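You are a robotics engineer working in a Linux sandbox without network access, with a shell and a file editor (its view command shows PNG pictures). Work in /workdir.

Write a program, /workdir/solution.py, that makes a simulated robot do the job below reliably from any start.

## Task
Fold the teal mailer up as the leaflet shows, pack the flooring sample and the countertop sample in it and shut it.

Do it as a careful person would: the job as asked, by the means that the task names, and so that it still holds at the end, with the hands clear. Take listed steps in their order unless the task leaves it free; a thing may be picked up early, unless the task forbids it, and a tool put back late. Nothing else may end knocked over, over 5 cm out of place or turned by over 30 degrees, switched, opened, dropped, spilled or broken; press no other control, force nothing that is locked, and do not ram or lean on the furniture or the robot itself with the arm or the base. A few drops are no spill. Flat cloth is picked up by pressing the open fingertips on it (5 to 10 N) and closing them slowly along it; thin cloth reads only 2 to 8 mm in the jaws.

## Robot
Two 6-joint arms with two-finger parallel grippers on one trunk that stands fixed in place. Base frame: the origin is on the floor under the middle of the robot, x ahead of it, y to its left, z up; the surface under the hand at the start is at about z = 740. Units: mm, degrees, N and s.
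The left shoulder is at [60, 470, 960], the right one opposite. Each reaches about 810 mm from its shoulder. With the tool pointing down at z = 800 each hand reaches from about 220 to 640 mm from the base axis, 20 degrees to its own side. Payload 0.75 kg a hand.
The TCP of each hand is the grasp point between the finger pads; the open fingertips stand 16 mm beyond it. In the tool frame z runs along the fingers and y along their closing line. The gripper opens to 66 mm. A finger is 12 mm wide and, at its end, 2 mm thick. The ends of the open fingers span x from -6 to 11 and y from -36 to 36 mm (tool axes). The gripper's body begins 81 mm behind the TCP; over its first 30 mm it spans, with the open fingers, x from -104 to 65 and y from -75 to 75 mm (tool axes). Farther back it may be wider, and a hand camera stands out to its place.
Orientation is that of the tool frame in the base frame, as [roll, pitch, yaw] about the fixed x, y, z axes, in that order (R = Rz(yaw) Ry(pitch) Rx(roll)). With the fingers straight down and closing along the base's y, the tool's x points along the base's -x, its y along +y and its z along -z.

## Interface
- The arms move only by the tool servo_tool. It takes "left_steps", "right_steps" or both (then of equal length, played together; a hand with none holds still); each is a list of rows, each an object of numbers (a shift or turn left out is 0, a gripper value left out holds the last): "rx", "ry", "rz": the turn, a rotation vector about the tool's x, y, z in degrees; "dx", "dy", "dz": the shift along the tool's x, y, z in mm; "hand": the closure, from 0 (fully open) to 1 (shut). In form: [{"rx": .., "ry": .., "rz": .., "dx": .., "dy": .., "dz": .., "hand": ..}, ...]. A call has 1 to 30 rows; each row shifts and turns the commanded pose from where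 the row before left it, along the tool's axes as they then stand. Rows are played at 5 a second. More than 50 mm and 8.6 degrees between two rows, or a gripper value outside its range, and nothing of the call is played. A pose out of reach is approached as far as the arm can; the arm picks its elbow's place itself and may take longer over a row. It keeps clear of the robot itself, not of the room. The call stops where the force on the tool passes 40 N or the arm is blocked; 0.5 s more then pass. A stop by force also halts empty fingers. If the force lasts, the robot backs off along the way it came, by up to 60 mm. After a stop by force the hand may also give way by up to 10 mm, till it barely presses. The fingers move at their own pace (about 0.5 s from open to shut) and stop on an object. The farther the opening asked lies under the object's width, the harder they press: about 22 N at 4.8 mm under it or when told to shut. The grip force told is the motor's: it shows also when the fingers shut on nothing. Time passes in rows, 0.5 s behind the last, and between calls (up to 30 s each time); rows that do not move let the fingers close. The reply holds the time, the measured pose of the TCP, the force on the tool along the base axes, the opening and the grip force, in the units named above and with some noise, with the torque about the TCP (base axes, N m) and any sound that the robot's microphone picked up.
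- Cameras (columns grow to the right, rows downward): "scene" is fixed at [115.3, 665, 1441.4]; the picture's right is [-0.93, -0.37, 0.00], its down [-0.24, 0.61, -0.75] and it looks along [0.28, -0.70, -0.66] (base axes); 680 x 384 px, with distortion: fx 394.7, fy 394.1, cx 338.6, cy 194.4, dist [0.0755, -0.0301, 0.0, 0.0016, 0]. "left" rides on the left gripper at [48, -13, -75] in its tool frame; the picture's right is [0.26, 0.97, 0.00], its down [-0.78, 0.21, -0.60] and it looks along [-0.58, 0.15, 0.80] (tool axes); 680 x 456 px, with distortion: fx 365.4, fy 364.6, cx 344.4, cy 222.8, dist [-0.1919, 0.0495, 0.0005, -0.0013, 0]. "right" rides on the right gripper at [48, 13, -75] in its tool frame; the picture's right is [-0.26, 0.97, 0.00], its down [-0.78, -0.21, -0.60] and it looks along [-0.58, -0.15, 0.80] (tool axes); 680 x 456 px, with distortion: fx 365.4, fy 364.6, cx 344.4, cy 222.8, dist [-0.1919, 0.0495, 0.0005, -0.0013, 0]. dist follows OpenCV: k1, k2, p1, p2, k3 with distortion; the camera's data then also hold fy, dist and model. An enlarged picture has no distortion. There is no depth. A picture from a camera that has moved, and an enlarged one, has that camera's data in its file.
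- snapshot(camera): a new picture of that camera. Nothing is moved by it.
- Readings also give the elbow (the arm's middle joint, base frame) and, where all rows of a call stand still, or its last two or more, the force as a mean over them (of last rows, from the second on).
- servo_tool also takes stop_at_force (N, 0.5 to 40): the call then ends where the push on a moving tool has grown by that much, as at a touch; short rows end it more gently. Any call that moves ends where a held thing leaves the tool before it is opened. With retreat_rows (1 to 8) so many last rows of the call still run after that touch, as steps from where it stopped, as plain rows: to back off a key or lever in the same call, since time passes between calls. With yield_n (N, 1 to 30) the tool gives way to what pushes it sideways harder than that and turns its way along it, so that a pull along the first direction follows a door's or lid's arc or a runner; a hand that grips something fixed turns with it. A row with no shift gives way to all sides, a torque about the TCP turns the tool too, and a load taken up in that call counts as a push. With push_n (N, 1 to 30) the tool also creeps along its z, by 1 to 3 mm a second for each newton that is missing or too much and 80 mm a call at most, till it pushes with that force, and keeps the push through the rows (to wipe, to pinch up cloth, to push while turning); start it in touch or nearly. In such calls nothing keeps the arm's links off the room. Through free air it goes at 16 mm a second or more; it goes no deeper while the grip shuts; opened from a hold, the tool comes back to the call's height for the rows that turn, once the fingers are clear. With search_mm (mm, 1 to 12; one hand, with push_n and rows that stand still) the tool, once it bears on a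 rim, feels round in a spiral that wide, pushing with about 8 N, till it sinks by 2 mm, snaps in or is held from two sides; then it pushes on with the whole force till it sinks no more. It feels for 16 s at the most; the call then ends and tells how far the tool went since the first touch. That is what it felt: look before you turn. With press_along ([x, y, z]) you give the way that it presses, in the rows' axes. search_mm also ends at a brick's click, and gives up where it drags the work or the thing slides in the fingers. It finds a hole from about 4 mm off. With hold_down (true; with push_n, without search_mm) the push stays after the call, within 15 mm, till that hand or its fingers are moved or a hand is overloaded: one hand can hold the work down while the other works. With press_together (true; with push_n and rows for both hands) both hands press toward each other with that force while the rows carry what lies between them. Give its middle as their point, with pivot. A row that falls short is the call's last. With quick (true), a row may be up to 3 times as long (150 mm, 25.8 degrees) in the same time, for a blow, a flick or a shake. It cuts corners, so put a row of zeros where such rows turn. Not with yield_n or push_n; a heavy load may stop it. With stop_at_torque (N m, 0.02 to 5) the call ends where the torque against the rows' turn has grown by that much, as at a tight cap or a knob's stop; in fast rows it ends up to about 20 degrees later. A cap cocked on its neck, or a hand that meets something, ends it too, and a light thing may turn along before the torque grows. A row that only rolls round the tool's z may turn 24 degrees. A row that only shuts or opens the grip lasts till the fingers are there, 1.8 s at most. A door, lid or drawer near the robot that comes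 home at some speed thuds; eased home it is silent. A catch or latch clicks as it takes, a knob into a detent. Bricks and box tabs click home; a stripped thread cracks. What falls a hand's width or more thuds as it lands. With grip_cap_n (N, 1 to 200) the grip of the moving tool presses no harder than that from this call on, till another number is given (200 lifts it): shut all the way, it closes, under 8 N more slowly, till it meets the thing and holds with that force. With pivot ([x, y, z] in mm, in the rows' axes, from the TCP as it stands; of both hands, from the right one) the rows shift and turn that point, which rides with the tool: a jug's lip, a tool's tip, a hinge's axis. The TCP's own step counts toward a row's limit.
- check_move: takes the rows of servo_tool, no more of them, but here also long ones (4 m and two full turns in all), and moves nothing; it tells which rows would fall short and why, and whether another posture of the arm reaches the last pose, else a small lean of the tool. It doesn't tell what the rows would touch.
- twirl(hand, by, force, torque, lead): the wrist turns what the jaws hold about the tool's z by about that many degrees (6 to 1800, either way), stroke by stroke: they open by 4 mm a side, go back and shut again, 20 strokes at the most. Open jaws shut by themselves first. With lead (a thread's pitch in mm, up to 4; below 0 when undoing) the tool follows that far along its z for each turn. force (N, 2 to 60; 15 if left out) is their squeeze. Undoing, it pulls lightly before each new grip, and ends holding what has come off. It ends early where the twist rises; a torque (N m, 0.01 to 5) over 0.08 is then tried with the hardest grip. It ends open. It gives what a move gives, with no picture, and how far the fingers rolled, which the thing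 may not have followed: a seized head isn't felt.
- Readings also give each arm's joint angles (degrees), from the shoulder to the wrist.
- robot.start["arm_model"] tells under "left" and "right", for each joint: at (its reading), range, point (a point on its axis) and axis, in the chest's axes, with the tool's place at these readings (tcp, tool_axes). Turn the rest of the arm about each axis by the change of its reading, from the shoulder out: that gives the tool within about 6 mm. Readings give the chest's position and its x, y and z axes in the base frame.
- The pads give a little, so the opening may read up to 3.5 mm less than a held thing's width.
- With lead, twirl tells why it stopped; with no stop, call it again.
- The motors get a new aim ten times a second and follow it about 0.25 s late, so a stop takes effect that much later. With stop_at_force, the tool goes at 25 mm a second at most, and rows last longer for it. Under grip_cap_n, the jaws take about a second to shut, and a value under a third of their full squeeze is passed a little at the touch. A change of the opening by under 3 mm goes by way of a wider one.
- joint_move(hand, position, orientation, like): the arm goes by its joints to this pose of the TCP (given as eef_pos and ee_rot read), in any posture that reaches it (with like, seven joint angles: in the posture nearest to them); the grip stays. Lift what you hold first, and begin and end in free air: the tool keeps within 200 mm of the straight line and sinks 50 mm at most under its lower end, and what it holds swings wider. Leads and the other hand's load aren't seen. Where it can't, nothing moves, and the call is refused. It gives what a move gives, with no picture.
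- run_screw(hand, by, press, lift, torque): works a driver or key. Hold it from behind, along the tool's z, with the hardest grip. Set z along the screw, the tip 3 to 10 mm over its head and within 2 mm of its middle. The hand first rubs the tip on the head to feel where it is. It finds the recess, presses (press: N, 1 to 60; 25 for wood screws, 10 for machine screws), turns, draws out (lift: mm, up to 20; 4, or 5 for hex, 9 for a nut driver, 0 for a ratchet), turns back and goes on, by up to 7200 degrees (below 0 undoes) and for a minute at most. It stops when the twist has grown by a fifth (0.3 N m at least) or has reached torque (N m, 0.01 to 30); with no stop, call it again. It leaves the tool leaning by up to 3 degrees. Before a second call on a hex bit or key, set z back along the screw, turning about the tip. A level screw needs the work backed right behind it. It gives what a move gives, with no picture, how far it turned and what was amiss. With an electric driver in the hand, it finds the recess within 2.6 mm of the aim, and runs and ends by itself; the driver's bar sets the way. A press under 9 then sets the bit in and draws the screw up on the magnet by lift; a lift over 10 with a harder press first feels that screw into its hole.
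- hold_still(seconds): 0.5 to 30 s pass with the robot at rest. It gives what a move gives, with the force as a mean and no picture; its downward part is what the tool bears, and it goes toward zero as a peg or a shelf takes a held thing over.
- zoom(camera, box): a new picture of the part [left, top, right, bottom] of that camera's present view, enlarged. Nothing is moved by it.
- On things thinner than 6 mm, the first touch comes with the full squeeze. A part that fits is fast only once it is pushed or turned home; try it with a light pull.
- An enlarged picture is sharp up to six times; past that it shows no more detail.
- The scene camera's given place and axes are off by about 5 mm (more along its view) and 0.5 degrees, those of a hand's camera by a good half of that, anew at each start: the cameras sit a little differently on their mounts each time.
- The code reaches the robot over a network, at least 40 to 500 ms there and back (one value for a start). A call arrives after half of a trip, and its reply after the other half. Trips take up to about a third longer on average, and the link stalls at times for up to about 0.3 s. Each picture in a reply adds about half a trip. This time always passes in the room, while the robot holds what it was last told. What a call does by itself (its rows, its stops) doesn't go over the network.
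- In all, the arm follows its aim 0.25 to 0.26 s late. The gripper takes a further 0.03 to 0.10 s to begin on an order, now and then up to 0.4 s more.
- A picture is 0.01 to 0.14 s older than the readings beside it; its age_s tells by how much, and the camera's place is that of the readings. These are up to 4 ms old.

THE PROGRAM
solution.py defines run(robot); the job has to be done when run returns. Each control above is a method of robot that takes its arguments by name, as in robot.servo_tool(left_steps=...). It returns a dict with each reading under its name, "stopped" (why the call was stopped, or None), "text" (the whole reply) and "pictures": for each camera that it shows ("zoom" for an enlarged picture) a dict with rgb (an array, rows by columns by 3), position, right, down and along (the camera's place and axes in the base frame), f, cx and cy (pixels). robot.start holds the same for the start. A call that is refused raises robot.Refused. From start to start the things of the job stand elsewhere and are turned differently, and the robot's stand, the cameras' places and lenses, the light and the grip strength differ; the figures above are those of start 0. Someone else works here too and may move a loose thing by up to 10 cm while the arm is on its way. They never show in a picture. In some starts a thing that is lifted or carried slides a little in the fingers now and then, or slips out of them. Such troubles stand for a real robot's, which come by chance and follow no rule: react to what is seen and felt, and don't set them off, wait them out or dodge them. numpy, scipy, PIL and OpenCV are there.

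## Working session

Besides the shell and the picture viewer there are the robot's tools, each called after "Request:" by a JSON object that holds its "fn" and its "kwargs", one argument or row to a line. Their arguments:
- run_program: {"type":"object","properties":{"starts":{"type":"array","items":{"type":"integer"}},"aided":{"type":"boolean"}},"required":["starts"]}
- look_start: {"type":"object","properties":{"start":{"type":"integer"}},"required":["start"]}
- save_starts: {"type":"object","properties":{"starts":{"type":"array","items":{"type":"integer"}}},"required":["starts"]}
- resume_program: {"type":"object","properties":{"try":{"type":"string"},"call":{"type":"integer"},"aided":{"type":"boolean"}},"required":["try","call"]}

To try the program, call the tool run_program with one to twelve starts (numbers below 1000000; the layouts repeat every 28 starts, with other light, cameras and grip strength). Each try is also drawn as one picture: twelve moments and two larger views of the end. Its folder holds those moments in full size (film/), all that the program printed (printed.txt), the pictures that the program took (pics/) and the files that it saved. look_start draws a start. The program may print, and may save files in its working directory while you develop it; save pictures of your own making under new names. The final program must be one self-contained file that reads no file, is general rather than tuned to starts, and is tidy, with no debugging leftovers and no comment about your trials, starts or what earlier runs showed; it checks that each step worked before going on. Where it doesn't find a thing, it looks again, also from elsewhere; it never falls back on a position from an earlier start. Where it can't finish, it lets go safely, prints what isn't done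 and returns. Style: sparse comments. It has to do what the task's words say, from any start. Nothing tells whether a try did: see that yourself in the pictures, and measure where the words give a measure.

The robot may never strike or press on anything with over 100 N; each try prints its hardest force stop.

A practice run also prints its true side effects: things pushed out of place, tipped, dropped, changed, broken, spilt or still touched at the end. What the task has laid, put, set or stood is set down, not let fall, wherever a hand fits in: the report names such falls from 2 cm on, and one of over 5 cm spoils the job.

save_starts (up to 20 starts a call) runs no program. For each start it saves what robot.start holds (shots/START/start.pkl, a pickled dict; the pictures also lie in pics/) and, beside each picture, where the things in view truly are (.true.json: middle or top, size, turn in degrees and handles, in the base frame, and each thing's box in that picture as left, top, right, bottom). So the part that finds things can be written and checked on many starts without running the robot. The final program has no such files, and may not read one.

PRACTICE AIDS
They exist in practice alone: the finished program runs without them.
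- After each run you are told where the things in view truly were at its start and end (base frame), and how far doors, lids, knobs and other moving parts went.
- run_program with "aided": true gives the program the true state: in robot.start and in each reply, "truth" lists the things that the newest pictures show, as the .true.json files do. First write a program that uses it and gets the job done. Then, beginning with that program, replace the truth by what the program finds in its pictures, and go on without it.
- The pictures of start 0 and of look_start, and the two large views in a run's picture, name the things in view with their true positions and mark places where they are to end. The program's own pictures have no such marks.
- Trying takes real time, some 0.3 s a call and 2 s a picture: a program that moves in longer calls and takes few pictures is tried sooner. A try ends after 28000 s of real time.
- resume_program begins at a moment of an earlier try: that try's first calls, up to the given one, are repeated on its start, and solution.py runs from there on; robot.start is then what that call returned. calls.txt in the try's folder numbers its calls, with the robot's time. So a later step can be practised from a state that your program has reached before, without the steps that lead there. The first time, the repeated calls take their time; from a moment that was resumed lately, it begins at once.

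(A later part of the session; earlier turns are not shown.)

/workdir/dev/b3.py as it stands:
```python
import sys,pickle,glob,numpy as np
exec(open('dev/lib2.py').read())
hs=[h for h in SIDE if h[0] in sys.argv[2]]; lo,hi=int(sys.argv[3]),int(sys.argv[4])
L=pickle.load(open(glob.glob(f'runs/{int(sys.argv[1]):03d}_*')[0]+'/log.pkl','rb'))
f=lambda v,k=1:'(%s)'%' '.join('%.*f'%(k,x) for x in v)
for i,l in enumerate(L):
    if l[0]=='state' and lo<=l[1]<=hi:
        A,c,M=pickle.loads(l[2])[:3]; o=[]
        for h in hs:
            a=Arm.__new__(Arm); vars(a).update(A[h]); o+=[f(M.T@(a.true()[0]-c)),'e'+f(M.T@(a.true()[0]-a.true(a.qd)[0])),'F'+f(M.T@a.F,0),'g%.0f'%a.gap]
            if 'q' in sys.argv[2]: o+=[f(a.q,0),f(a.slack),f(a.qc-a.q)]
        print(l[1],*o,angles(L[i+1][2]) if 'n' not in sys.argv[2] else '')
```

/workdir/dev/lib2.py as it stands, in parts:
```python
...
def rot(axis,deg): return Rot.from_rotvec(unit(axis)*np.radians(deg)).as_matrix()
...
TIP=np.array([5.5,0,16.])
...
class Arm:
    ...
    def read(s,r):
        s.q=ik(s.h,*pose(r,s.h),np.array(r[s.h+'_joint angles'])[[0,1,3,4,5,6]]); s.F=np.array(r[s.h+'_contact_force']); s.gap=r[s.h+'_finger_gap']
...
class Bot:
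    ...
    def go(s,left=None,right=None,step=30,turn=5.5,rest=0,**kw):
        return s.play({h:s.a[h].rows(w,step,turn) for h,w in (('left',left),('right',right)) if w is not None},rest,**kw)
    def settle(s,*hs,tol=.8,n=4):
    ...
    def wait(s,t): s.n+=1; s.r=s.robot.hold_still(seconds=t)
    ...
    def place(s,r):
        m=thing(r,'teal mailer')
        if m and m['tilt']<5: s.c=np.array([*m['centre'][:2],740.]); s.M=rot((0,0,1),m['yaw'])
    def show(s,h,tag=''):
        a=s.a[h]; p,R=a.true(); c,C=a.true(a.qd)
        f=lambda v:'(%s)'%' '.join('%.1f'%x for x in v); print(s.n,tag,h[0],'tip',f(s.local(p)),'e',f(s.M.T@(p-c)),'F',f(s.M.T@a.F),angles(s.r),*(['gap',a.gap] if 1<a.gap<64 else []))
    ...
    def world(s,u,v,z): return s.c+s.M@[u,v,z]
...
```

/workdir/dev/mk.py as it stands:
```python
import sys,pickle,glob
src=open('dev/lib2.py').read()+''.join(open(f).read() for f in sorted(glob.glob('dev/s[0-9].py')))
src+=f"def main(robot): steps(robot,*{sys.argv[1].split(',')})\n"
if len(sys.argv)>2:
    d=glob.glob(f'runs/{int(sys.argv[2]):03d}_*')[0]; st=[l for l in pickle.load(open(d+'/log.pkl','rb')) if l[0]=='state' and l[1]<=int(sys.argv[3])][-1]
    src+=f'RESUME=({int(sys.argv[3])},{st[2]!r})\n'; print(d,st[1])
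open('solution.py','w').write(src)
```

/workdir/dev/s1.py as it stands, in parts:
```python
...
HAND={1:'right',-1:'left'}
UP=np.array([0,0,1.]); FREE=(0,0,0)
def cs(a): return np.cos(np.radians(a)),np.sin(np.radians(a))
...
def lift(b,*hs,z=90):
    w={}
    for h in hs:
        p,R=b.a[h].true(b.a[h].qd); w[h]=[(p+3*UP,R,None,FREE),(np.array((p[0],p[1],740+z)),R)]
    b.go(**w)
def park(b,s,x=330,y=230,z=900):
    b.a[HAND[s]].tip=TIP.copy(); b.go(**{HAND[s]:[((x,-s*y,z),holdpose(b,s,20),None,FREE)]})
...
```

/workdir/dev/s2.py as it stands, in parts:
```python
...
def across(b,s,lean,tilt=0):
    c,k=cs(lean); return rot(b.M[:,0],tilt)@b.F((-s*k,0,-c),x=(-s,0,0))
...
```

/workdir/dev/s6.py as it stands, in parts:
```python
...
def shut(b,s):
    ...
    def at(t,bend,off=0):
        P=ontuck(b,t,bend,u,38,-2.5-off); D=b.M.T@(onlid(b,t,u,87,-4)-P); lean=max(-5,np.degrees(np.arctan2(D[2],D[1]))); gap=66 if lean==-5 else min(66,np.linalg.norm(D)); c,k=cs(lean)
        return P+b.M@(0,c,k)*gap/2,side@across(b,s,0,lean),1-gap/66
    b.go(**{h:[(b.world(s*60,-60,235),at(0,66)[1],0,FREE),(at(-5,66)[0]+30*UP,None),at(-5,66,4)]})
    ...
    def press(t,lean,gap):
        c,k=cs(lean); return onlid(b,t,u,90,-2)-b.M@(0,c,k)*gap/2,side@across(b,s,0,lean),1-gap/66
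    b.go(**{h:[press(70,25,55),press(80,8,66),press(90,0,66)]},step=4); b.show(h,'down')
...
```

Request:
{"fn": "resume_program", "kwargs": {
  "try": "073_start4",
  "call": 244,
  "aided": true
}}

```text
start 4: the program ran to its end; ended at 735 s after 56 calls; force stops 0; side effects: none; picture: runs/074_start4/film.png
truly, at the start (base frame, mm): teal mailer middle [339.0, 38.0, 741.0], turned -89.0 degrees; flooring sample middle [428.0, -337.0, 748.0], turned 99.0 degrees; teal mailer inside top [343.0, 38.0, 743.0], turned -89.0 degrees; countertop sample middle [332.0, 350.0, 748.0], turned 54.0 degrees; teal mailer left back ear middle [425.0, 155.0, 741.0], turned to 0.0 degrees (shut 90.0, open 0.0); teal mailer left wall top middle [337.0, 200.0, 741.0], turned to 0.0 degrees (shut 90.0, open 0.0); teal mailer left inner wall middle [336.0, 235.0, 741.0], turned to 0.0 degrees (shut 90.0, open 0.0); teal mailer left outer wall middle [337.0, 164.0, 741.0], turned to -0.0 degrees (shut 90.0, open 0.0); teal mailer left lid wing middle [514.0, 147.0, 741.0], turned to 0.0 degrees (shut 90.0, open 0.0); teal mailer right wall top middle [341.0, -124.0, 741.0], turned to 0.0 degrees (shut 90.0, open 0.0); teal mailer back wall middle [428.0, 40.0, 741.0], turned to -0.0 degrees (shut 90.0, open 0.0); teal mailer right outer wall middle [341.0, -88.0, 741.0], turned to -0.0 degrees (shut 90.0, open 0.0); teal mailer right inner wall middle [342.0, -159.0, 741.0], turned to 0.0 degrees (shut 90.0, open 0.0); teal mailer left front ear middle [250.0, 152.0, 741.0], turned to -0.0 degrees (shut 90.0, open 0.0); teal mailer lid middle [515.0, 41.0, 741.0], turned to -0.0 degrees (shut 90.0, open 0.0); teal mailer right front ear middle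 [253.0, -78.0, 741.0], turned to -0.0 degrees (shut 90.0, open 0.0)
truly, at the end (base frame, mm): teal mailer middle [345.0, -2.0, 741.0], turned -91.0 degrees; flooring sample middle [345.0, -2.0, 751.0], turned 89.0 degrees; teal mailer inside top [349.0, -2.0, 743.0], turned -91.0 degrees; countertop sample middle [346.0, -2.0, 767.0], turned 89.0 degrees; teal mailer right wall top middle [344.0, -92.0, 806.0], turned to 93.5 degrees (shut 90.0, open 0.0); teal mailer left lid wing middle [401.0, 76.0, 866.0], turned to 99.2 degrees (shut 90.0, open 0.0); teal mailer front wall middle [287.0, -1.0, 774.0], turned to 87.0 degrees (shut 90.0, open 0.0); teal mailer right front ear middle [311.0, -91.0, 774.0], turned to 89.5 degrees (shut 90.0, open 0.0); teal mailer right inner wall middle [344.0, -88.0, 774.0], turned to 85.9 degrees (shut 90.0, open 0.0); teal mailer right outer wall middle [344.0, -95.0, 774.0], turned to 89.6 degrees (shut 90.0, open 0.0); teal mailer right lid wing middle [399.0, -80.0, 866.0], turned to 100.7 degrees (shut 90.0, open 0.0); teal mailer left wall top middle [346.0, 89.0, 806.0], turned to 93.0 degrees (shut 90.0, open 0.0); teal mailer left back ear middle [380.0, 88.0, 775.0], turned to 89.5 degrees (shut 90.0, open 0.0); teal mailer lid middle [423.0, -3.0, 859.0], turned to -11.0 degrees (shut 90.0, open 0.0); teal mailer left outer wall middle [346.0, 92.0, 774.0], turned to 89.6 degrees (shut 90.0, open 0.0); teal mailer back wall middle [405.0, -2.0, 774.0], turned to 84.9 degrees (shut 90.0, open 0.0)
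truly, parts that move: teal mailer left back ear turns from 90 (shut) to 0 (open) degrees: 0 at the start, 0 to 90.4 on the way, 89.5 at the end; teal mailer left wall top turns from 90 (shut) to 0 (open) degrees: 0 at the start, 0 to 95.8 on the way, 93 at the end; teal mailer left inner wall turns from 90 (shut) to 0 (open) degrees: 0 at the start, -0.1 to 105.3 on the way, 86.4 at the end; teal mailer left outer wall turns from 90 (shut) to 0 (open) degrees: -0 at the start, -0 to 90.1 on the way, 89.6 at the end; teal mailer left lid wing turns from 90 (shut) to 0 (open) degrees: 0 at the start, 0 to 172 on the way, 99.2 at the end; teal mailer right wall top turns from 90 (shut) to 0 (open) degrees: 0 at the start, 0 to 98.8 on the way, 93.5 at the end; teal mailer back wall turns from 90 (shut) to 0 (open) degrees: -0 at the start, -0 to 92.4 on the way, 84.9 at the end; teal mailer right outer wall turns from 90 (shut) to 0 (open) degrees: -0 at the start, -0 to 90.5 on the way, 89.6 at the end
=90 rwt=94 tf=-1 gap 2.0
275 bent r tip (50.8 37.7 164.0) e (-1.2 0.6 2.8) F (3.2 -3.8 6.7) M339,-2,741/-90/0 bw=85 fw=90 l=3 lwt=93 rbe=90 rfe=90 riw=86 row=90 rwt=94 tf=108 gap 2.0
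277 off r tip (122.6 19.8 197.7) e (-0.8 1.0 -0.8) F (-3.5 5.4 -5.4) M340,-3,741/-90/0 bw=85 fw=90 l=-8 lwt=93 rbe=90 rfe=90 riw=86 row=90 rwt=94 tf=63 gap 40.0
== wingR from call 277
281 front l tip (-10.4 -57.7 42.9) e (-2.0 -1.6 -0.4) F (2.9 0.6 7.4) M342,-2,745/-91/3 bw=85 fw=89 lbe=90 lfe=90 liw=86 low=90 lwt=93 rfe=90 riw=86 row=90 rwt=94 gap 2.2
283 wing r tip (114.6 73.2 117.8) e (3.1 5.1 -0.8) F (-0.5 9.5 -5.8) M342,-2,745/-91/4 bw=85 fw=89 lbe=90 lfe=90 liw=86 low=90 lwt=93 rbe=90 rfe=90 rlwg=31 row=90 rwt=94 gap 63.6
284 wing r tip (71.7 54.1 120.6) e (0.7 3.4 0.5) F (6.9 -5.9 3.4) M342,-2,745/-91/3 fw=89 lfe=90 liw=86 low=90 lwt=93 rbe=90 rfe=90 riw=86 rlwg=110 row=90 rwt=94 gap 52.6
285 wing r tip (52.6 57.5 120.2) e (0.5 1.4 0.5) F (7.2 -7.1 2.3) M342,-1,743/-90/2 fw=88 l=-8 lfe=90 liw=86 low=90 lwt=93 rbe=90 riw=86 rlwg=131 row=90 rwt=94 tf=63 gap 41.4
286 pinch r tip (49.3 66.1 119.8) e (0.5 1.2 0.9) F (5.5 -6.6 3.2) M342,-1,743/-90/2 bw=85 fw=88 l=-3 lfe=90 liw=86 low=90 lwt=93 rbe=90 riw=86 rlwg=172 rwt=94 tf=62 gap 6.1
287 done r tip (144.7 59.3 154.8) e (-1.4 0.2 0.3) F (-4.0 6.0 -5.3) M342,-1,743/-90/1 bw=85 fw=88 lbe=90 lfe=90 liw=86 low=90 lwt=93 rfe=90 riw=86 rlwg=101 row=90 rwt=94
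== wingL from call 289
293 front r tip (8.4 -56.2 38.9) e (0.5 -1.3 0.1) F (1.1 -3.4 7.9) M345,-1,743/-90/1 bw=85 fw=88 lfe=90 liw=86 low=90 lwt=93 rbe=90 rfe=90 riw=86 rlwg=101 row=90 rwt=94 gap 1.9
295 wing l tip (-114.5 72.5 120.9) e (-3.0 4.3 2.3) F (-0.5 9.8 -3.9) M345,-1,743/-90/1 bw=85 fw=88 lbe=90 lfe=90 llwg=42 low=90 lwt=93 rbe=90 rfe=90 riw=86 row=90 rwt=94
296 wing l tip (-72.2 55.1 122.0) e (-1.2 4.4 1.8) F (-5.3 -4.5 2.7) M345,-1,742/-90/0 fw=87 l=-3 lbe=90 liw=86 llwg=106 low=90 lwt=93 rfe=90 riw=86 row=90 rwt=94 tf=62 gap 51.9
297 wing l tip (-52.5 58.1 121.5) e (-0.4 2.1 1.9) F (-5.9 -6.0 3.3) M345,-1,742/-90/0 fw=87 l=-7 lbe=90 liw=86 llwg=130 low=90 lwt=93 rfe=90 riw=86 row=90 rwt=94 tf=62 gap 41.9
298 pinch l tip (-48.7 67.3 121.3) e (0.1 2.4 2.4) F (-3.8 -5.7 2.5) M345,-2,742/-91/0 bw=85 fw=87 l=-1 lbe=90 liw=86 llwg=172 lwt=93 rfe=90 riw=86 row=90 rwt=94 tf=62 gap 6.6
299 done l tip (-145.7 59.4 155.8) e (0.4 0.3 1.3) F (3.9 6.1 -4.8) M345,-2,742/-91/0 bw=85 fw=87 lfe=90 liw=86 llwg=99 low=90 lwt=93 rbe=90 rfe=90 riw=86 row=90 rwt=94
== end 300
real 126
```

View /workdir/runs/074_start4/film.png

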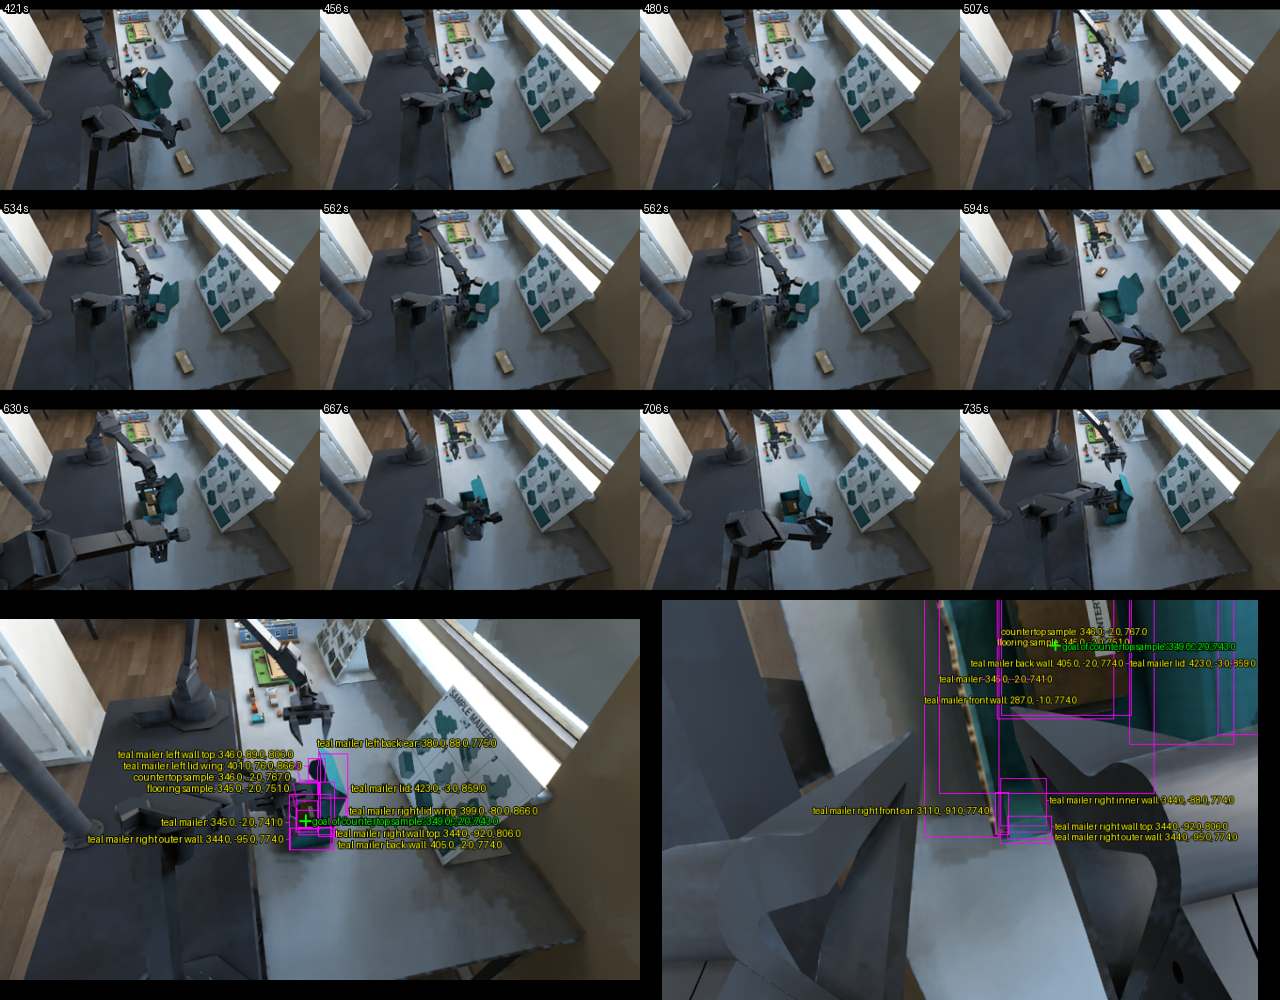

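```bash
cd /workdir && cut -c1-200 runs/074_start4/printed.txt | head -24
```

```text
== home from call 244
245 carried r tip (84.8 1.2 28.1) e (0.3 0.0 0.7) F (8.2 -5.5 0.8) M333,4,749/-89/2 bw=85 fw=90 lbe=90 lfe=90 liw=86 low=90 lwt=93 rbe=90 rfe=90 riw=86 row=90 rwt=95 gap 8.6
== pack from call 249
254 grasp r tip (338.5 95.6 1.5) e (0.5 -0.4 -1.9) F (-0.1 2.4 7.8) M332,1,741/-90/0 lbe=90 lfe=90 liw=86 low=90 lwt=93 rbe=90 riw=86 row=90 rwt=94 gap 47.2
257 over r tip (0.5 3.3 87.9) e (0.5 -0.7 -2.1) F (-6.8 3.2 -2.9) M332,1,741/-90/0 bw=85 fw=90 l=-32 lbe=90 liw=86 low=90 lwt=93 rbe=90 rfe=90 riw=86 row=90 rwt=94 gap 47.2
258 down r tip (-1.2 2.5 4.7) e (-1.2 -1.5 1.3) F (2.9 -2.0 7.5) M332,1,741/-90/0 bw=85 fw=90 lbe=90 lfe=90 liw=86 low=90 lwt=93 rbe=90 rfe=90 riw=86 row=90 rwt=94 gap 47.2
(array([ 1.,  2., 11.]), 90.0, [100.0, 48.0, 16.0])
265 grasp l tip (-348.9 2.0 7.6) e (0.1 2.0 0.8) F (-0.9 0.2 6.9) M332,1,741/-90/0 lbe=90 lfe=90 low=90 rfe=90 riw=86 row=90 rwt=94 gap 50.9
268 over l tip (2.6 5.1 91.2) e (2.6 1.1 1.2) F (-9.3 -6.1 -0.5) M332,1,741/-90/0 bw=85 fw=90 l=-32 lbe=90 lfe=90 liw=86 low=90 lwt=93 rbe=90 riw=86 row=90 rwt=94 gap 50.9
269 down l tip (0.7 3.4 25.4) e (0.7 -0.6 2.6) F (-1.8 -0.7 7.1) M332,1,741/-90/0 bw=85 fw=90 lbe=90 lfe=90 liw=86 low=90 lwt=93 rbe=90 rfe=90 riw=86 row=90 rwt=94 gap 50.9
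(array([ 1.,  4., 27.]), 90.0, [85.0, 52.0, 17.0])
== tuck from call 271
273 tuck r tip (49.4 147.2 184.9) e (-2.6 1.9 3.0) F (2.7 -3.5 1.3) M332,1,742/-90/0 bw=85 l=-29 lbe=90 lwt=93 rbe=90 rfe=90 riw=86 row=90 rwt=94 tf=-1 gap 2.0
275 bent r tip (50.8 37.7 164.0) e (-1.2 0.6 2.8) F (3.2 -3.8 6.7) M339,-2,741/-90/0 bw=85 fw=90 l=3 lwt=93 rbe=90 rfe=90 riw=86 row=90 rwt=94 tf=108 gap 2.0
277 off r tip (122.6 19.8 197.7) e (-0.8 1.0 -0.8) F (-3.5 5.4 -5.4) M340,-3,741/-90/0 bw=85 fw=90 l=-8 lwt=93 rbe=90 rfe=90 riw=86 row=90 rwt=94 tf=63 gap 40.0
== wingR from call 277
281 front l tip (-10.4 -57.7 42.9) e (-2.0 -1.6 -0.4) F (2.9 0.6 7.4) M342,-2,745/-91/3 bw=85 fw=89 lbe=90 lfe=90 liw=86 low=90 lwt=93 rfe=90 riw=86 row=90 rwt=94 gap 2.2
283 wing r tip (114.6 73.2 117.8) e (3.1 5.1 -0.8) F (-0.5 9.5 -5.8) M342,-2,745/-91/4 bw=85 fw=89 lbe=90 lfe=90 liw=86 low=90 lwt=93 rbe=90 rfe=90 rlwg=31 row=90 rwt=94 gap 63.6
284 wing r tip (71.7 54.1 120.6) e (0.7 3.4 0.5) F (6.9 -5.9 3.4) M342,-2,745/-91/3 fw=89 lfe=90 liw=86 low=90 lwt=93 rbe=90 rfe=90 riw=86 rlwg=110 row=90 rwt=94 gap 52.6
285 wing r tip (52.6 57.5 120.2) e (0.5 1.4 0.5) F (7.2 -7.1 2.3) M342,-1,743/-90/2 fw=88 l=-8 lfe=90 liw=86 low=90 lwt=93 rbe=90 riw=86 rlwg=131 row=90 rwt=94 tf=63 gap 41.4
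286 pinch r tip (49.3 66.1 119.8) e (0.5 1.2 0.9) F (5.5 -6.6 3.2) M342,-1,743/-90/2 bw=85 fw=88 l=-3 lfe=90 liw=86 low=90 lwt=93 rbe=90 riw=86 rlwg=172 rwt=94 tf=62 gap 6.1
287 done r tip (144.7 59.3 154.8) e (-1.4 0.2 0.3) F (-4.0 6.0 -5.3) M342,-1,743/-90/1 bw=85 fw=88 lbe=90 lfe=90 liw=86 low=90 lwt=93 rfe=90 riw=86 rlwg=101 row=90 rwt=94
== wingL from call 289
293 front r tip (8.4 -56.2 38.9) e (0.5 -1.3 0.1) F (1.1 -3.4 7.9) M345,-1,743/-90/1 bw=85 fw=88 lfe=90 liw=86 low=90 lwt=93 rbe=90 rfe=90 riw=86 rlwg=101 row=90 rwt=94 gap 1.9
```

```bash
cd /workdir && python3 - <<'E'
import re
s=open('dev/s6.py').read()
s=s.replace("return P+b.M@(0,c,k)*gap/2,side@across(b,s,0,lean),1-gap/66","return P+b.M@(0,c,k)*gap/2,side@across(b,-s,0,lean),1-gap/66")
s=s.replace("-b.M@(0,c,k)*gap/2,side@across(b,s,0,lean),1-gap/66","-b.M@(0,c,k)*gap/2,side@across(b,-s,0,lean),1-gap/66")
s+="def s_at(b): b.c=np.array([345,0,740.]); b.M=rot(UP,-90)\n"
open('dev/s6.py','w').write(s)
E
python3 dev/mk.py shut 74 300 && python3 dev/dry.py at,wingL,shut
```

```text
runs/074_start4 300
at calls 0 0 0s 
wingL calls 0 11 24s 
shut calls 11 23 52s rreach=11@13 rplate=16@18 llim2=11@16
```

Request:
{"fn": "resume_program", "kwargs": {
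  "try": "074_start4",
  "call": 300,
  "aided": true
}}

```text
start 4: the program ran to its end; ended at 797 s after 12 calls; force stops 0; side effects: mailer flap is still touched; picture: runs/075_start4/film.png
truly, at the start (base frame, mm): teal mailer middle [339.0, 38.0, 741.0], turned -89.0 degrees; flooring sample middle [428.0, -337.0, 748.0], turned 99.0 degrees; teal mailer inside top [343.0, 38.0, 743.0], turned -89.0 degrees; countertop sample middle [332.0, 350.0, 748.0], turned 54.0 degrees; teal mailer left back ear middle [425.0, 155.0, 741.0], turned to 0.0 degrees (shut 90.0, open 0.0); teal mailer left wall top middle [337.0, 200.0, 741.0], turned to 0.0 degrees (shut 90.0, open 0.0); teal mailer left inner wall middle [336.0, 235.0, 741.0], turned to 0.0 degrees (shut 90.0, open 0.0); teal mailer left outer wall middle [337.0, 164.0, 741.0], turned to -0.0 degrees (shut 90.0, open 0.0); teal mailer left lid wing middle [514.0, 147.0, 741.0], turned to 0.0 degrees (shut 90.0, open 0.0); teal mailer right wall top middle [341.0, -124.0, 741.0], turned to 0.0 degrees (shut 90.0, open 0.0); teal mailer back wall middle [428.0, 40.0, 741.0], turned to -0.0 degrees (shut 90.0, open 0.0); teal mailer right outer wall middle [341.0, -88.0, 741.0], turned to -0.0 degrees (shut 90.0, open 0.0); teal mailer right inner wall middle [342.0, -159.0, 741.0], turned to 0.0 degrees (shut 90.0, open 0.0); teal mailer left front ear middle [250.0, 152.0, 741.0], turned to -0.0 degrees (shut 90.0, open 0.0); teal mailer lid middle [515.0, 41.0, 741.0], turned to -0.0 degrees (shut 90.0, open 0.0); teal mailer right front ear middle [253.0, -78.0, 741.0], turned to -0.0 degrees (shut 90.0, open 0.0)
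truly, at the end (base frame, mm): teal mailer middle [364.0, -1.0, 741.0], turned -76.0 degrees; flooring sample middle [357.0, -1.0, 751.0], turned 102.0 degrees; teal mailer inside top [368.0, 0.0, 743.0], turned -76.0 degrees; countertop sample middle [359.0, -1.0, 767.0], turned 101.0 degrees; teal mailer lid middle [404.0, 10.0, 857.0], turned to 27.8 degrees (shut 90.0, open 0.0); teal mailer tuck flap middle [355.0, -3.0, 906.0], turned to 69.8 degrees (shut 90.0, open 0.0); teal mailer left lid wing middle [363.0, 80.0, 848.0], turned to 97.8 degrees (shut 90.0, open 0.0); teal mailer right lid wing middle [402.0, -71.0, 848.0], turned to 100.6 degrees (shut 90.0, open 0.0); teal mailer back wall middle [421.0, 14.0, 774.0], turned to 84.8 degrees (shut 90.0, open 0.0); teal mailer front wall middle [308.0, -15.0, 774.0], turned to 87.4 degrees (shut 90.0, open 0.0); teal mailer left wall top middle [342.0, 87.0, 806.0], turned to 92.9 degrees (shut 90.0, open 0.0); teal mailer right wall top middle [386.0, -88.0, 806.0], turned to 93.5 degrees (shut 90.0, open 0.0); teal mailer right back ear middle [419.0, -80.0, 775.0], turned to 89.5 degrees (shut 90.0, open 0.0); teal mailer left front ear middle [310.0, 79.0, 774.0], turned to 89.5 degrees (shut 90.0, open 0.0); teal mailer left inner wall middle [343.0, 83.0, 774.0], turned to 86.5 degrees (shut 90.0, open 0.0); teal mailer left outer wall middle [341.0, 90.0, 774.0], turned to 89.6 degrees (shut 90.0, open 0.0)
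truly, parts that move: teal mailer left back ear turns from 90 (shut) to 0 (open) degrees: 0 at the start, 0 to 89.5 on the way, 89.5 at the end; teal mailer left wall top turns from 90 (shut) to 0 (open) degrees: 0 at the start, 0 to 93.4 on the way, 92.9 at the end; teal mailer left inner wall turns from 90 (shut) to 0 (open) degrees: 0 at the start, 0 to 86.5 on the way, 86.5 at the end; teal mailer left outer wall turns from 90 (shut) to 0 (open) degrees: -0 at the start, -0 to 89.6 on the way, 89.6 at the end; teal mailer left lid wing turns from 90 (shut) to 0 (open) degrees: 0 at the start, 0 to 172 on the way, 97.8 at the end; teal mailer right wall top turns from 90 (shut) to 0 (open) degrees: 0 at the start, 0 to 94.8 on the way, 93.5 at the end; teal mailer back wall turns from 90 (shut) to 0 (open) degrees: -0 at the start, -0 to 85.1 on the way, 84.8 at the end; teal mailer right outer wall turns from 90 (shut) to 0 (open) degrees: -0 at the start, -0 to 89.6 on the way, 89.6 at the end
== shut from call 300
303 lid r tip (12.4 -22.3 131.0) e (-2.6 -0.0 7.2) F (-9.1 4.1 2.8) M362,-3,741/-87/0 fw=87 l=30 lbe=90 lfe=90 llwg=98 low=90 lwt=93 riw=86 rlwg=101 row=90 rwt=94 tf=113 gap 51.9
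305 stop l tip (-17.8 76.6 45.3) e (-2.8 8.6 3.5) F (9.0 16.3 -3.4) M356,-3,741/-83/0 bw=85 fw=87 l=26 lbe=90 liw=86 llwg=98 low=90 lwt=93 rbe=90 rlwg=101 rwt=94 tf=115
306 tuck r tip (11.6 -25.9 112.8) e (-3.4 -4.2 5.3) F (1.5 -4.3 8.7) M354,-5,741/-82/0 bw=85 fw=87 l=32 lbe=90 liw=86 llwg=98 low=90 lwt=93 rbe=90 rlwg=101 rwt=94 tf=115 gap 43.0
307 tuck r tip (11.1 -33.2 92.8) e (-3.9 -3.5 5.3) F (-0.7 -4.4 7.7) M354,-5,741/-82/0 bw=85 fw=87 l=43 lbe=90 liw=86 llwg=98 low=90 lwt=93 rbe=90 rlwg=101 rwt=94 tf=115 gap 43.1
308 down r tip (9.3 -67.0 74.4) e (-5.7 -6.0 9.5) F (12.4 -11.6 9.1) M354,-1,742/-83/0 bw=85 fw=87 l=50 lbe=90 lfe=90 liw=86 llwg=98 low=90 lwt=93 rbe=90 rlwg=101 tf=115
309 pressed r tip (12.2 -72.0 65.9) e (-2.8 -11.0 1.0) F (-1.4 -8.7 11.5) M356,-1,742/-83/0 bw=85 fw=87 l=55 lbe=90 lfe=90 liw=86 llwg=98 low=90 lwt=93 rbe=90 rlwg=101 tf=115 gap 63.9
311 off r tip (14.9 -60.8 141.9) e (-0.1 0.2 1.9) F (-0.1 -0.9 -4.4) M364,-1,741/-76/0 bw=85 fw=87 l=29 lbe=90 lfe=90 liw=86 llwg=98 lwt=93 rbe=90 rlwg=101 rwt=94 tf=74
312 later r tip (14.9 -60.8 141.9) e (-0.1 0.2 1.9) F (-0.1 -0.9 -4.4) M364,-1,741/-76/0 bw=85 fw=87 l=28 lbe=90 lfe=90 liw=86 llwg=98 lwt=93 rbe=90 rlwg=101 rwt=94 tf=70
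== end 312
real 99
```

View /workdir/runs/075_start4/film.png

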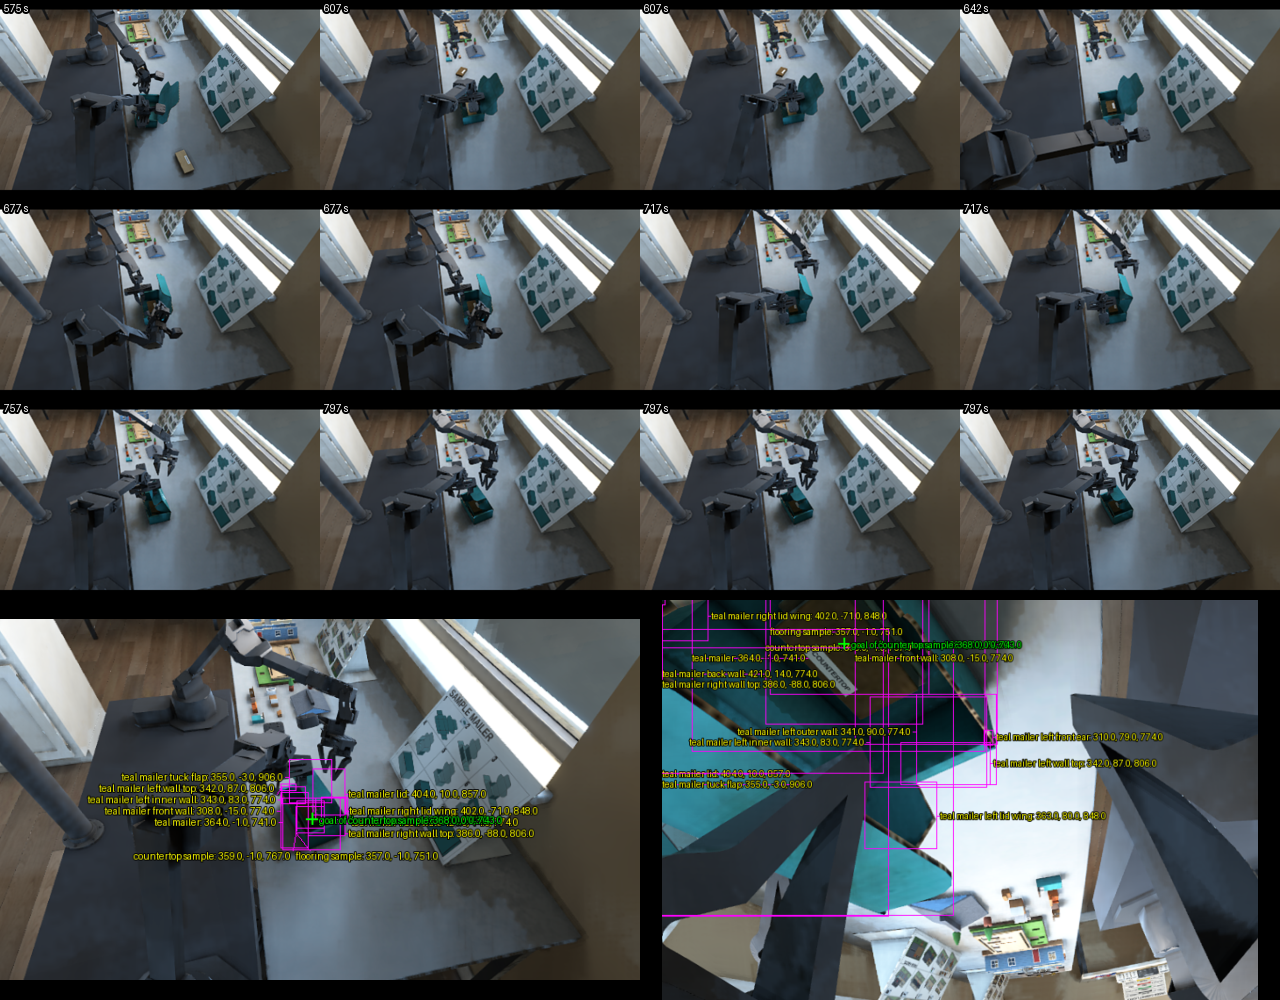

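```bash
cd /workdir && python3 dev/b3.py 75 r 300 312 | cut -c1-220; cat dev/geo.py
```

```text
302 (14.9 74.8 216.0) e(-0.1 0.5 23.1) F(-3 3 4) g66 M346,-2,741/-91/0 bw=85 l=-12 lbe=90 lfe=90 liw=86 llwg=98 low=90 lwt=93 rbe=90 rlwg=101 rwt=94 tf=63
303 (12.4 -22.3 131.0) e(-2.6 -0.0 7.2) F(-9 4 3) g52 M362,-3,741/-87/0 fw=87 l=30 lbe=90 lfe=90 llwg=98 low=90 lwt=93 riw=86 rlwg=101 row=90 rwt=94 tf=113
305 (12.7 -23.6 132.0) e(-2.3 -1.4 8.2) F(-5 1 1) g52 M356,-3,741/-83/0 bw=85 fw=87 l=26 lbe=90 liw=86 llwg=98 low=90 lwt=93 rbe=90 rlwg=101 rwt=94 tf=115
306 (11.6 -25.9 112.8) e(-3.4 -4.2 5.3) F(1 -4 9) g43 M354,-5,741/-82/0 bw=85 fw=87 l=32 lbe=90 liw=86 llwg=98 low=90 lwt=93 rbe=90 rlwg=101 rwt=94 tf=115
307 (11.1 -33.2 92.8) e(-3.9 -3.5 5.3) F(-1 -4 8) g43 M354,-5,741/-82/0 bw=85 fw=87 l=43 lbe=90 liw=86 llwg=98 low=90 lwt=93 rbe=90 rlwg=101 rwt=94 tf=115
308 (9.3 -67.0 74.4) e(-5.7 -6.0 9.5) F(12 -12 9) g64 M354,-1,742/-83/0 bw=85 fw=87 l=50 lbe=90 lfe=90 liw=86 llwg=98 low=90 lwt=93 rbe=90 rlwg=101 tf=115
309 (12.2 -72.0 65.9) e(-2.8 -11.0 1.0) F(-1 -9 12) g64 M356,-1,742/-83/0 bw=85 fw=87 l=55 lbe=90 lfe=90 liw=86 llwg=98 low=90 lwt=93 rbe=90 rlwg=101 tf=115
311 (14.9 -60.8 141.9) e(-0.1 0.2 1.9) F(-0 -1 -4) g66 M364,-1,741/-76/0 bw=85 fw=87 l=29 lbe=90 lfe=90 liw=86 llwg=98 lwt=93 rbe=90 rlwg=101 rwt=94 tf=74
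import numpy as np, cv2, pickle
from scipy.spatial.transform import Rotation as Rot
np.set_printoptions(precision=1,suppress=True,linewidth=200)
def proj(pic,P):
    P=np.asarray(P,float); C=np.c_[pic['right'],pic['down'],pic['along']]
    q=(P-pic['position'])@C; x=q[...,0]/q[...,2]; y=q[...,1]/q[...,2]
    if 'dist' in pic:
        k1,k2,p1,p2,k3=pic['dist']; r2=x*x+y*y; g=1+k1*r2+k2*r2*r2+k3*r2**3
        x,y=x*g+2*p1*x*y+p2*(r2+2*x*x), y*g+p1*(r2+2*y*y)+2*p2*x*y
    return np.stack([pic['f']*x+pic['cx'],pic.get('fy',pic['f'])*y+pic['cy']],-1)
def ortho(pic,c,yaw,z=743,box=(-250,250,-150,310),s=2):
    u=np.array([np.cos(np.radians(yaw)),np.sin(np.radians(yaw)),0]); v=np.array([-u[1],u[0],0])
    U,V=np.meshgrid(np.arange(box[0],box[1],1/s),np.arange(box[3],box[2],-1/s))
    P=np.array([c[0],c[1],z])+U[...,None]*u+V[...,None]*v
    m=proj(pic,P).astype(np.float32)
    return cv2.remap(pic['rgb'],m[...,0],m[...,1],cv2.INTER_CUBIC)
from scipy.ndimage import map_coordinates
from scipy.optimize import least_squares
HALF=[(10.5,-121.6),(90,-121.6),(90,-119),(114.5,-118.8),(140.2,-103.5),(140.2,-61),None,(143,-58),(158.3,-58),(158.3,-53.8),(226,-51.2),(226,-43),None,(226,-17),(226,17),None,(226,43),(226,51.2),(158.3,53.8),(158.3,58),(143,58),None,(140.2,61),(140.2,103.5),(114.5,118.5),(100,118.5),None,(100,129),(111,137.3),(122.5,149.5),(136.5,169),(136.5,204),(81.8,225),(81.8,231),(77,231),(77,268),(74.5,277),(70.3,283),(64.6,287.4),(56,290),(0,290)]
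def samples(step=4):
    P=[];N=[]
    for a,b in zip(HALF,HALF[1:]):
        if a is None or b is None: continue
        a=np.array(a,float);b=np.array(b,float);L=np.linalg.norm(b-a)
        if L<7: continue
        t=(b-a)/L;n=np.array([t[1],-t[0]]);k=max(1,int((L-3)/step))
        for s in (np.arange(k)+.5)/k*(L-3)+1.5:
            for m in (1,-1): P.append((a+t*s)*[m,1]);N.append(n*[m,1])
    return np.array(P),np.array(N)
def tealness(rgb):
    f=rgb.astype(np.float32)+6
    return np.log(f[...,1]/f[...,0])
def camfix(pic,x):
    R=Rot.from_rotvec(np.radians(x[3:6])).as_matrix()
    q=dict(pic); q['position']=pic['position']+x[:3]
    C=np.c_[pic['right'],pic['down'],pic['along']]; u,_,vt=np.linalg.svd(C); C=R@u@vt
    q['right'],q['down'],q['along']=C.T
    return q
def fitcam(pic,c,yaw,x=None,ztop=742.6):
    P,N=samples(); a=np.radians(yaw); M=np.array([[np.cos(a),np.sin(a),0],[-np.sin(a),np.cos(a),0]])
    W=P@M+[c[0],c[1],ztop]; Nw=N@M
    T=cv2.GaussianBlur(tealness(pic['rgb']),(0,0),.8); V=cv2.GaussianBlur(pic['rgb'].astype(np.float32).mean(2),(0,0),.8)
    h,w=T.shape; x=np.zeros(6) if x is None else x
    for rad in (45,35,25,15,10,6,4,3,3):
        q=camfix(pic,x); p=proj(q,W); t=proj(q,W+np.cross([0,0,1],Nw))-p; t/=np.linalg.norm(t,axis=1)[:,None]
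        n=np.c_[t[:,1],-t[:,0]]; n*=np.sign(((proj(q,W+Nw)-p)*n).sum(1))[:,None]
        s=np.arange(-rad-4,rad+4.1,.5); S=p[:,None]+n[:,None]*s[None,:,None]
        t=map_coordinates(T,[S[...,1],S[...,0]],order=1,cval=np.nan); v=map_coordinates(V,[S[...,1],S[...,0]],order=1,cval=np.nan)
        g=t[:,6:-10]-t[:,10:-6]; ok=(t[:,:-16]>.5)&(t[:,16:]<.35)&(v[:,16:]>.85*v[:,:-16])
        g=np.where(ok,np.nan_to_num(g),0); k=g.argmax(1); good=g.max(1)>.12
        E=(p+n*s[8:-8][k][:,None])[good]; n=n[good]; Wg=W[good]
        f=lambda x: np.r_[((proj(camfix(pic,x),Wg)-E)*n).sum(1),x[:3]/(8 if rad<12 else 1),x[3:]/5]
        r=least_squares(f,x,loss='cauchy',f_scale=max(.7,rad/5)); x=r.x
    fitcam.last=(Wg,E,n,np.nonzero(good)[0],r.fun[:-6])
    return x,good.sum(),np.median(np.abs(r.fun[:-6]))
def fk(side,q):
    """q degrees (6). returns tcp, R, joint points, joint axes"""
    sg=1 if side=='left' else -1
    q=np.radians(q); Rz=lambda a:Rot.from_rotvec([0,0,a]).as_matrix(); Ry=lambda a:Rot.from_rotvec([0,a,0]).as_matrix(); Rx=lambda a:Rot.from_rotvec([a,0,0]).as_matrix()
    p=np.array([60,470*sg,960.]); P=[];A=[]
    R=Rz(-sg*q[0]); P.append(p);A.append(np.array([0,0,-sg*1.]))
    P.append(p);A.append(R[:,1]); R=R@Ry(q[1]); p=p+R@[59.55,0,300]
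    P.append(p);A.append(R[:,1]); R=R@Ry(q[2]-np.pi/2); p=p+R@[300,0,0]
    P.append(p);A.append(-sg*R[:,0]); R=R@Rx(-sg*q[3])
    P.append(p);A.append(R[:,1]); R=R@Ry(q[4])
    P.append(p);A.append(-sg*R[:,0]); R=R@Rx(-sg*q[5]); p=p+R@[199.8,0,0]
    return p,R@np.array([[0,0,1],[0,1,0],[-1,0,0.]]),np.array(P),np.array(A)

def rays(pic,px):
    px=np.asarray(px,float).reshape(-1,1,2); K=np.array([[pic['f'],0,pic['cx']],[0,pic.get('fy',pic['f']),pic['cy']],[0,0,1]])
    n=cv2.undistortPointsIter(px,K,np.asarray(pic.get('dist',np.zeros(5)),float),None,None,(3,50,1e-9)).reshape(-1,2)
    return np.c_[n,np.ones(len(n))]@np.array([pic['right'],pic['down'],pic['along']])
def onplane(pic,px,z):
    d=rays(pic,px); return pic['position']+d*((z-pic['position'][2])/d[:,2])[:,None]
def toolcam(pic,r,h):
    p=np.array(r[h+'_eef_pos']); R=Rot.from_euler('xyz',r[h+'_ee_rot'],degrees=True).as_matrix()
    o=dict(pic); o['position']=R.T@(pic['position']-p)
    for k in ('right','down','along'): o[k]=R.T@pic[k]
    return o
def ik(side,p,R,near):
    sg=1 if side=='left' else -1
    w=p-R[:,2]*199.8-[60,470*sg,960]; a=np.arctan2(w[1],w[0]); r=np.hypot(w[0],w[1]); L1=np.hypot(59.55,300); off=np.arctan2(59.55,300)
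    d=np.hypot(r,w[2]); e=np.arccos(np.clip((d*d-L1*L1-9e4)/(600*L1),-1,1))
    q2=np.arctan2(r,w[2])-np.arctan2(300*np.sin(e),L1+300*np.cos(e))-off; q3=e+off
    B=Rot.from_euler('ZY',[a,q2+q3-np.pi/2]).as_matrix(); M=B.T@R@np.array([[0,0,1],[0,1,0],[-1,0,0.]]).T
    b=np.arccos(np.clip(M[0,0],-1,1)); a4=np.arctan2(M[1,0],-M[2,0]); a6=np.arctan2(M[0,1],M[0,2])
    c=[np.degrees([-sg*a,q2,q3,-sg*x,y,-sg*z]) for x,y,z in ((a4,b,a6),(a4+np.pi,-b,a6+np.pi))]
    c=[near+(k-near+180)%360-180 for k in c]
    return min(c,key=lambda k:np.abs(k-near).sum())
```

```bash
cd /workdir && python3 dev/b3.py 75 rqn 300 312 | cut -c1-220; tail -15 runs/075_start4/calls.txt | cut -c1-200; ls runs/075_start4/film
```

```text
302 (14.9 74.8 216.0) e(-0.1 0.5 23.1) F(-3 3 4) g66 (47 41 45 14 83 -40) (-1.0 -0.8 1.0 1.0 -1.0 -1.0) (-0.3 -0.9 0.9 0.4 -0.7 -0.1) 
303 (12.4 -22.3 131.0) e(-2.6 -0.0 7.2) F(-9 4 3) g52 (60 26 88 1 47 -25) (1.0 -1.0 1.0 -1.0 -1.0 1.0) (-0.0 -2.1 0.4 -0.2 0.1 0.4) 
305 (12.7 -23.6 132.0) e(-2.3 -1.4 8.2) F(-5 1 1) g52 (61 26 88 1 47 -25) (1.0 -1.0 1.0 -1.0 -1.0 1.0) (-0.2 -1.8 0.0 0.1 0.3 -0.0) 
306 (11.6 -25.9 112.8) e(-3.4 -4.2 5.3) F(1 -4 9) g43 (72 27 99 -49 38 25) (1.0 1.0 1.0 -1.0 1.0 1.0) (-0.6 0.1 0.4 0.4 0.2 -0.3) 
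307 (11.1 -33.2 92.8) e(-3.9 -3.5 5.3) F(-1 -4 8) g43 (78 32 101 -70 46 50) (1.0 1.0 1.0 -1.0 1.0 1.0) (-0.5 0.1 0.5 0.4 0.3 -0.4) 
308 (9.3 -67.0 74.4) e(-5.7 -6.0 9.5) F(12 -12 9) g64 (62 30 92 10 42 -31) (-1.0 1.0 -1.0 1.0 1.0 -1.0) (-1.2 0.5 -0.5 0.3 0.1 -0.3) 
309 (12.2 -72.0 65.9) e(-2.8 -11.0 1.0) F(-1 -9 12) g64 (63 31 92 10 43 -32) (-1.0 1.0 1.0 -0.1 1.0 -1.0) (-1.5 0.6 0.7 -0.1 0.0 0.4) 
311 (14.9 -60.8 141.9) e(-0.1 0.2 1.9) F(-0 -1 -4) g66 (61 24 88 9 53 -29) (-1.0 -1.0 -1.0 -1.0 1.0 1.0) (-0.4 -2.5 -0.9 0.1 0.6 0.1) 
298 729.7 s servo_tool
299 732.4 s servo_tool
300 734.9 s servo_tool
301 742.2 s servo_tool
302 744.7 s servo_tool
303 749.8 s servo_tool
304 756.6 s servo_tool
305 762.1 s servo_tool
306 764.5 s servo_tool
307 766.5 s servo_tool
308 769.6 s servo_tool
309 770.6 s servo_tool
310 779.4 s hold_still
311 781.1 s servo_tool
312 796.8 s hold_still
00_575s.png
01_607s.png
02_607s.png
03_642s.png
04_677s.png
05_677s.png
06_717s.png
07_717s.png
08_757s.png
09_797s.png
10_797s.png
11_797s.png
```

```bash
cd /workdir && cat >> dev/s6.py <<'E'
def shut(b,s):
    b.place(b.r); h=HAND[s]; a=b.a[h]; a.tip=TIP.copy()
    def at(v,z,tilt=0,lean=12):
        c,k=cs(tilt); return b.world(0,v+33*c,b.z[h]+z+33*k),rot(b.M[:,0],tilt)@rot(b.M[:,1],s*lean)@across(b,-s,0),0
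    arc=lambda t,r=125:at(62-r*cs(t)[1],66.5+r*cs(t)[0],0,np.interp(t,(0,50),(25,8)))
    b.go(**{h:[(*at(20,240,0,25),FREE),at(80,235,0,25),arc(-10,140),arc(-10,130)]}); b.settle(h); b.show(h,'behind')
    for ts in ((0,10,20),(30,40,50,55)):
        b.go(**{h:[arc(t) for t in ts]},step=5); b.show(h,'arc')
    b.settle(h)
    for v,z in ((-41,120),(-41,105),(-39,92),(-38,84),(-41,78),(-50,73)):
        b.go(**{h:[(*at(v,z,0,8),-2*UP)]},step=2.5); b.show(h,'down')
    b.go(**{h:[(*at(-50,78,-10,8),-10*UP)]},step=2.5); b.show(h,'press'); b.wait(8); lift(b,h,z=140); b.show(h,'off'); b.wait(20); b.show(h,'later')
def s_shut(b): park(b,-1,300,300); shut(b,1)
E
python3 dev/mk.py shut 74 300 && python3 dev/dry.py at,wingL,shut
```

```text
runs/074_start4 300
at calls 0 0 0s 
wingL calls 0 11 24s 
shut calls 11 26 54s rreach=10@14
```

```bash
cd /workdir && sed -i 's/(\*at(20,240,0,25),FREE),at(80,235,0,25),arc(-10,140)/(*at(20,230,0,30),FREE),at(70,222,0,30),arc(-10,140)/' dev/s6.py && python3 dev/mk.py shut 74 300 && python3 dev/dry.py at,wingL,shut
```

```text
runs/074_start4 300
at calls 0 0 0s 
wingL calls 0 11 24s 
shut calls 11 26 53s rreach=16@14
```

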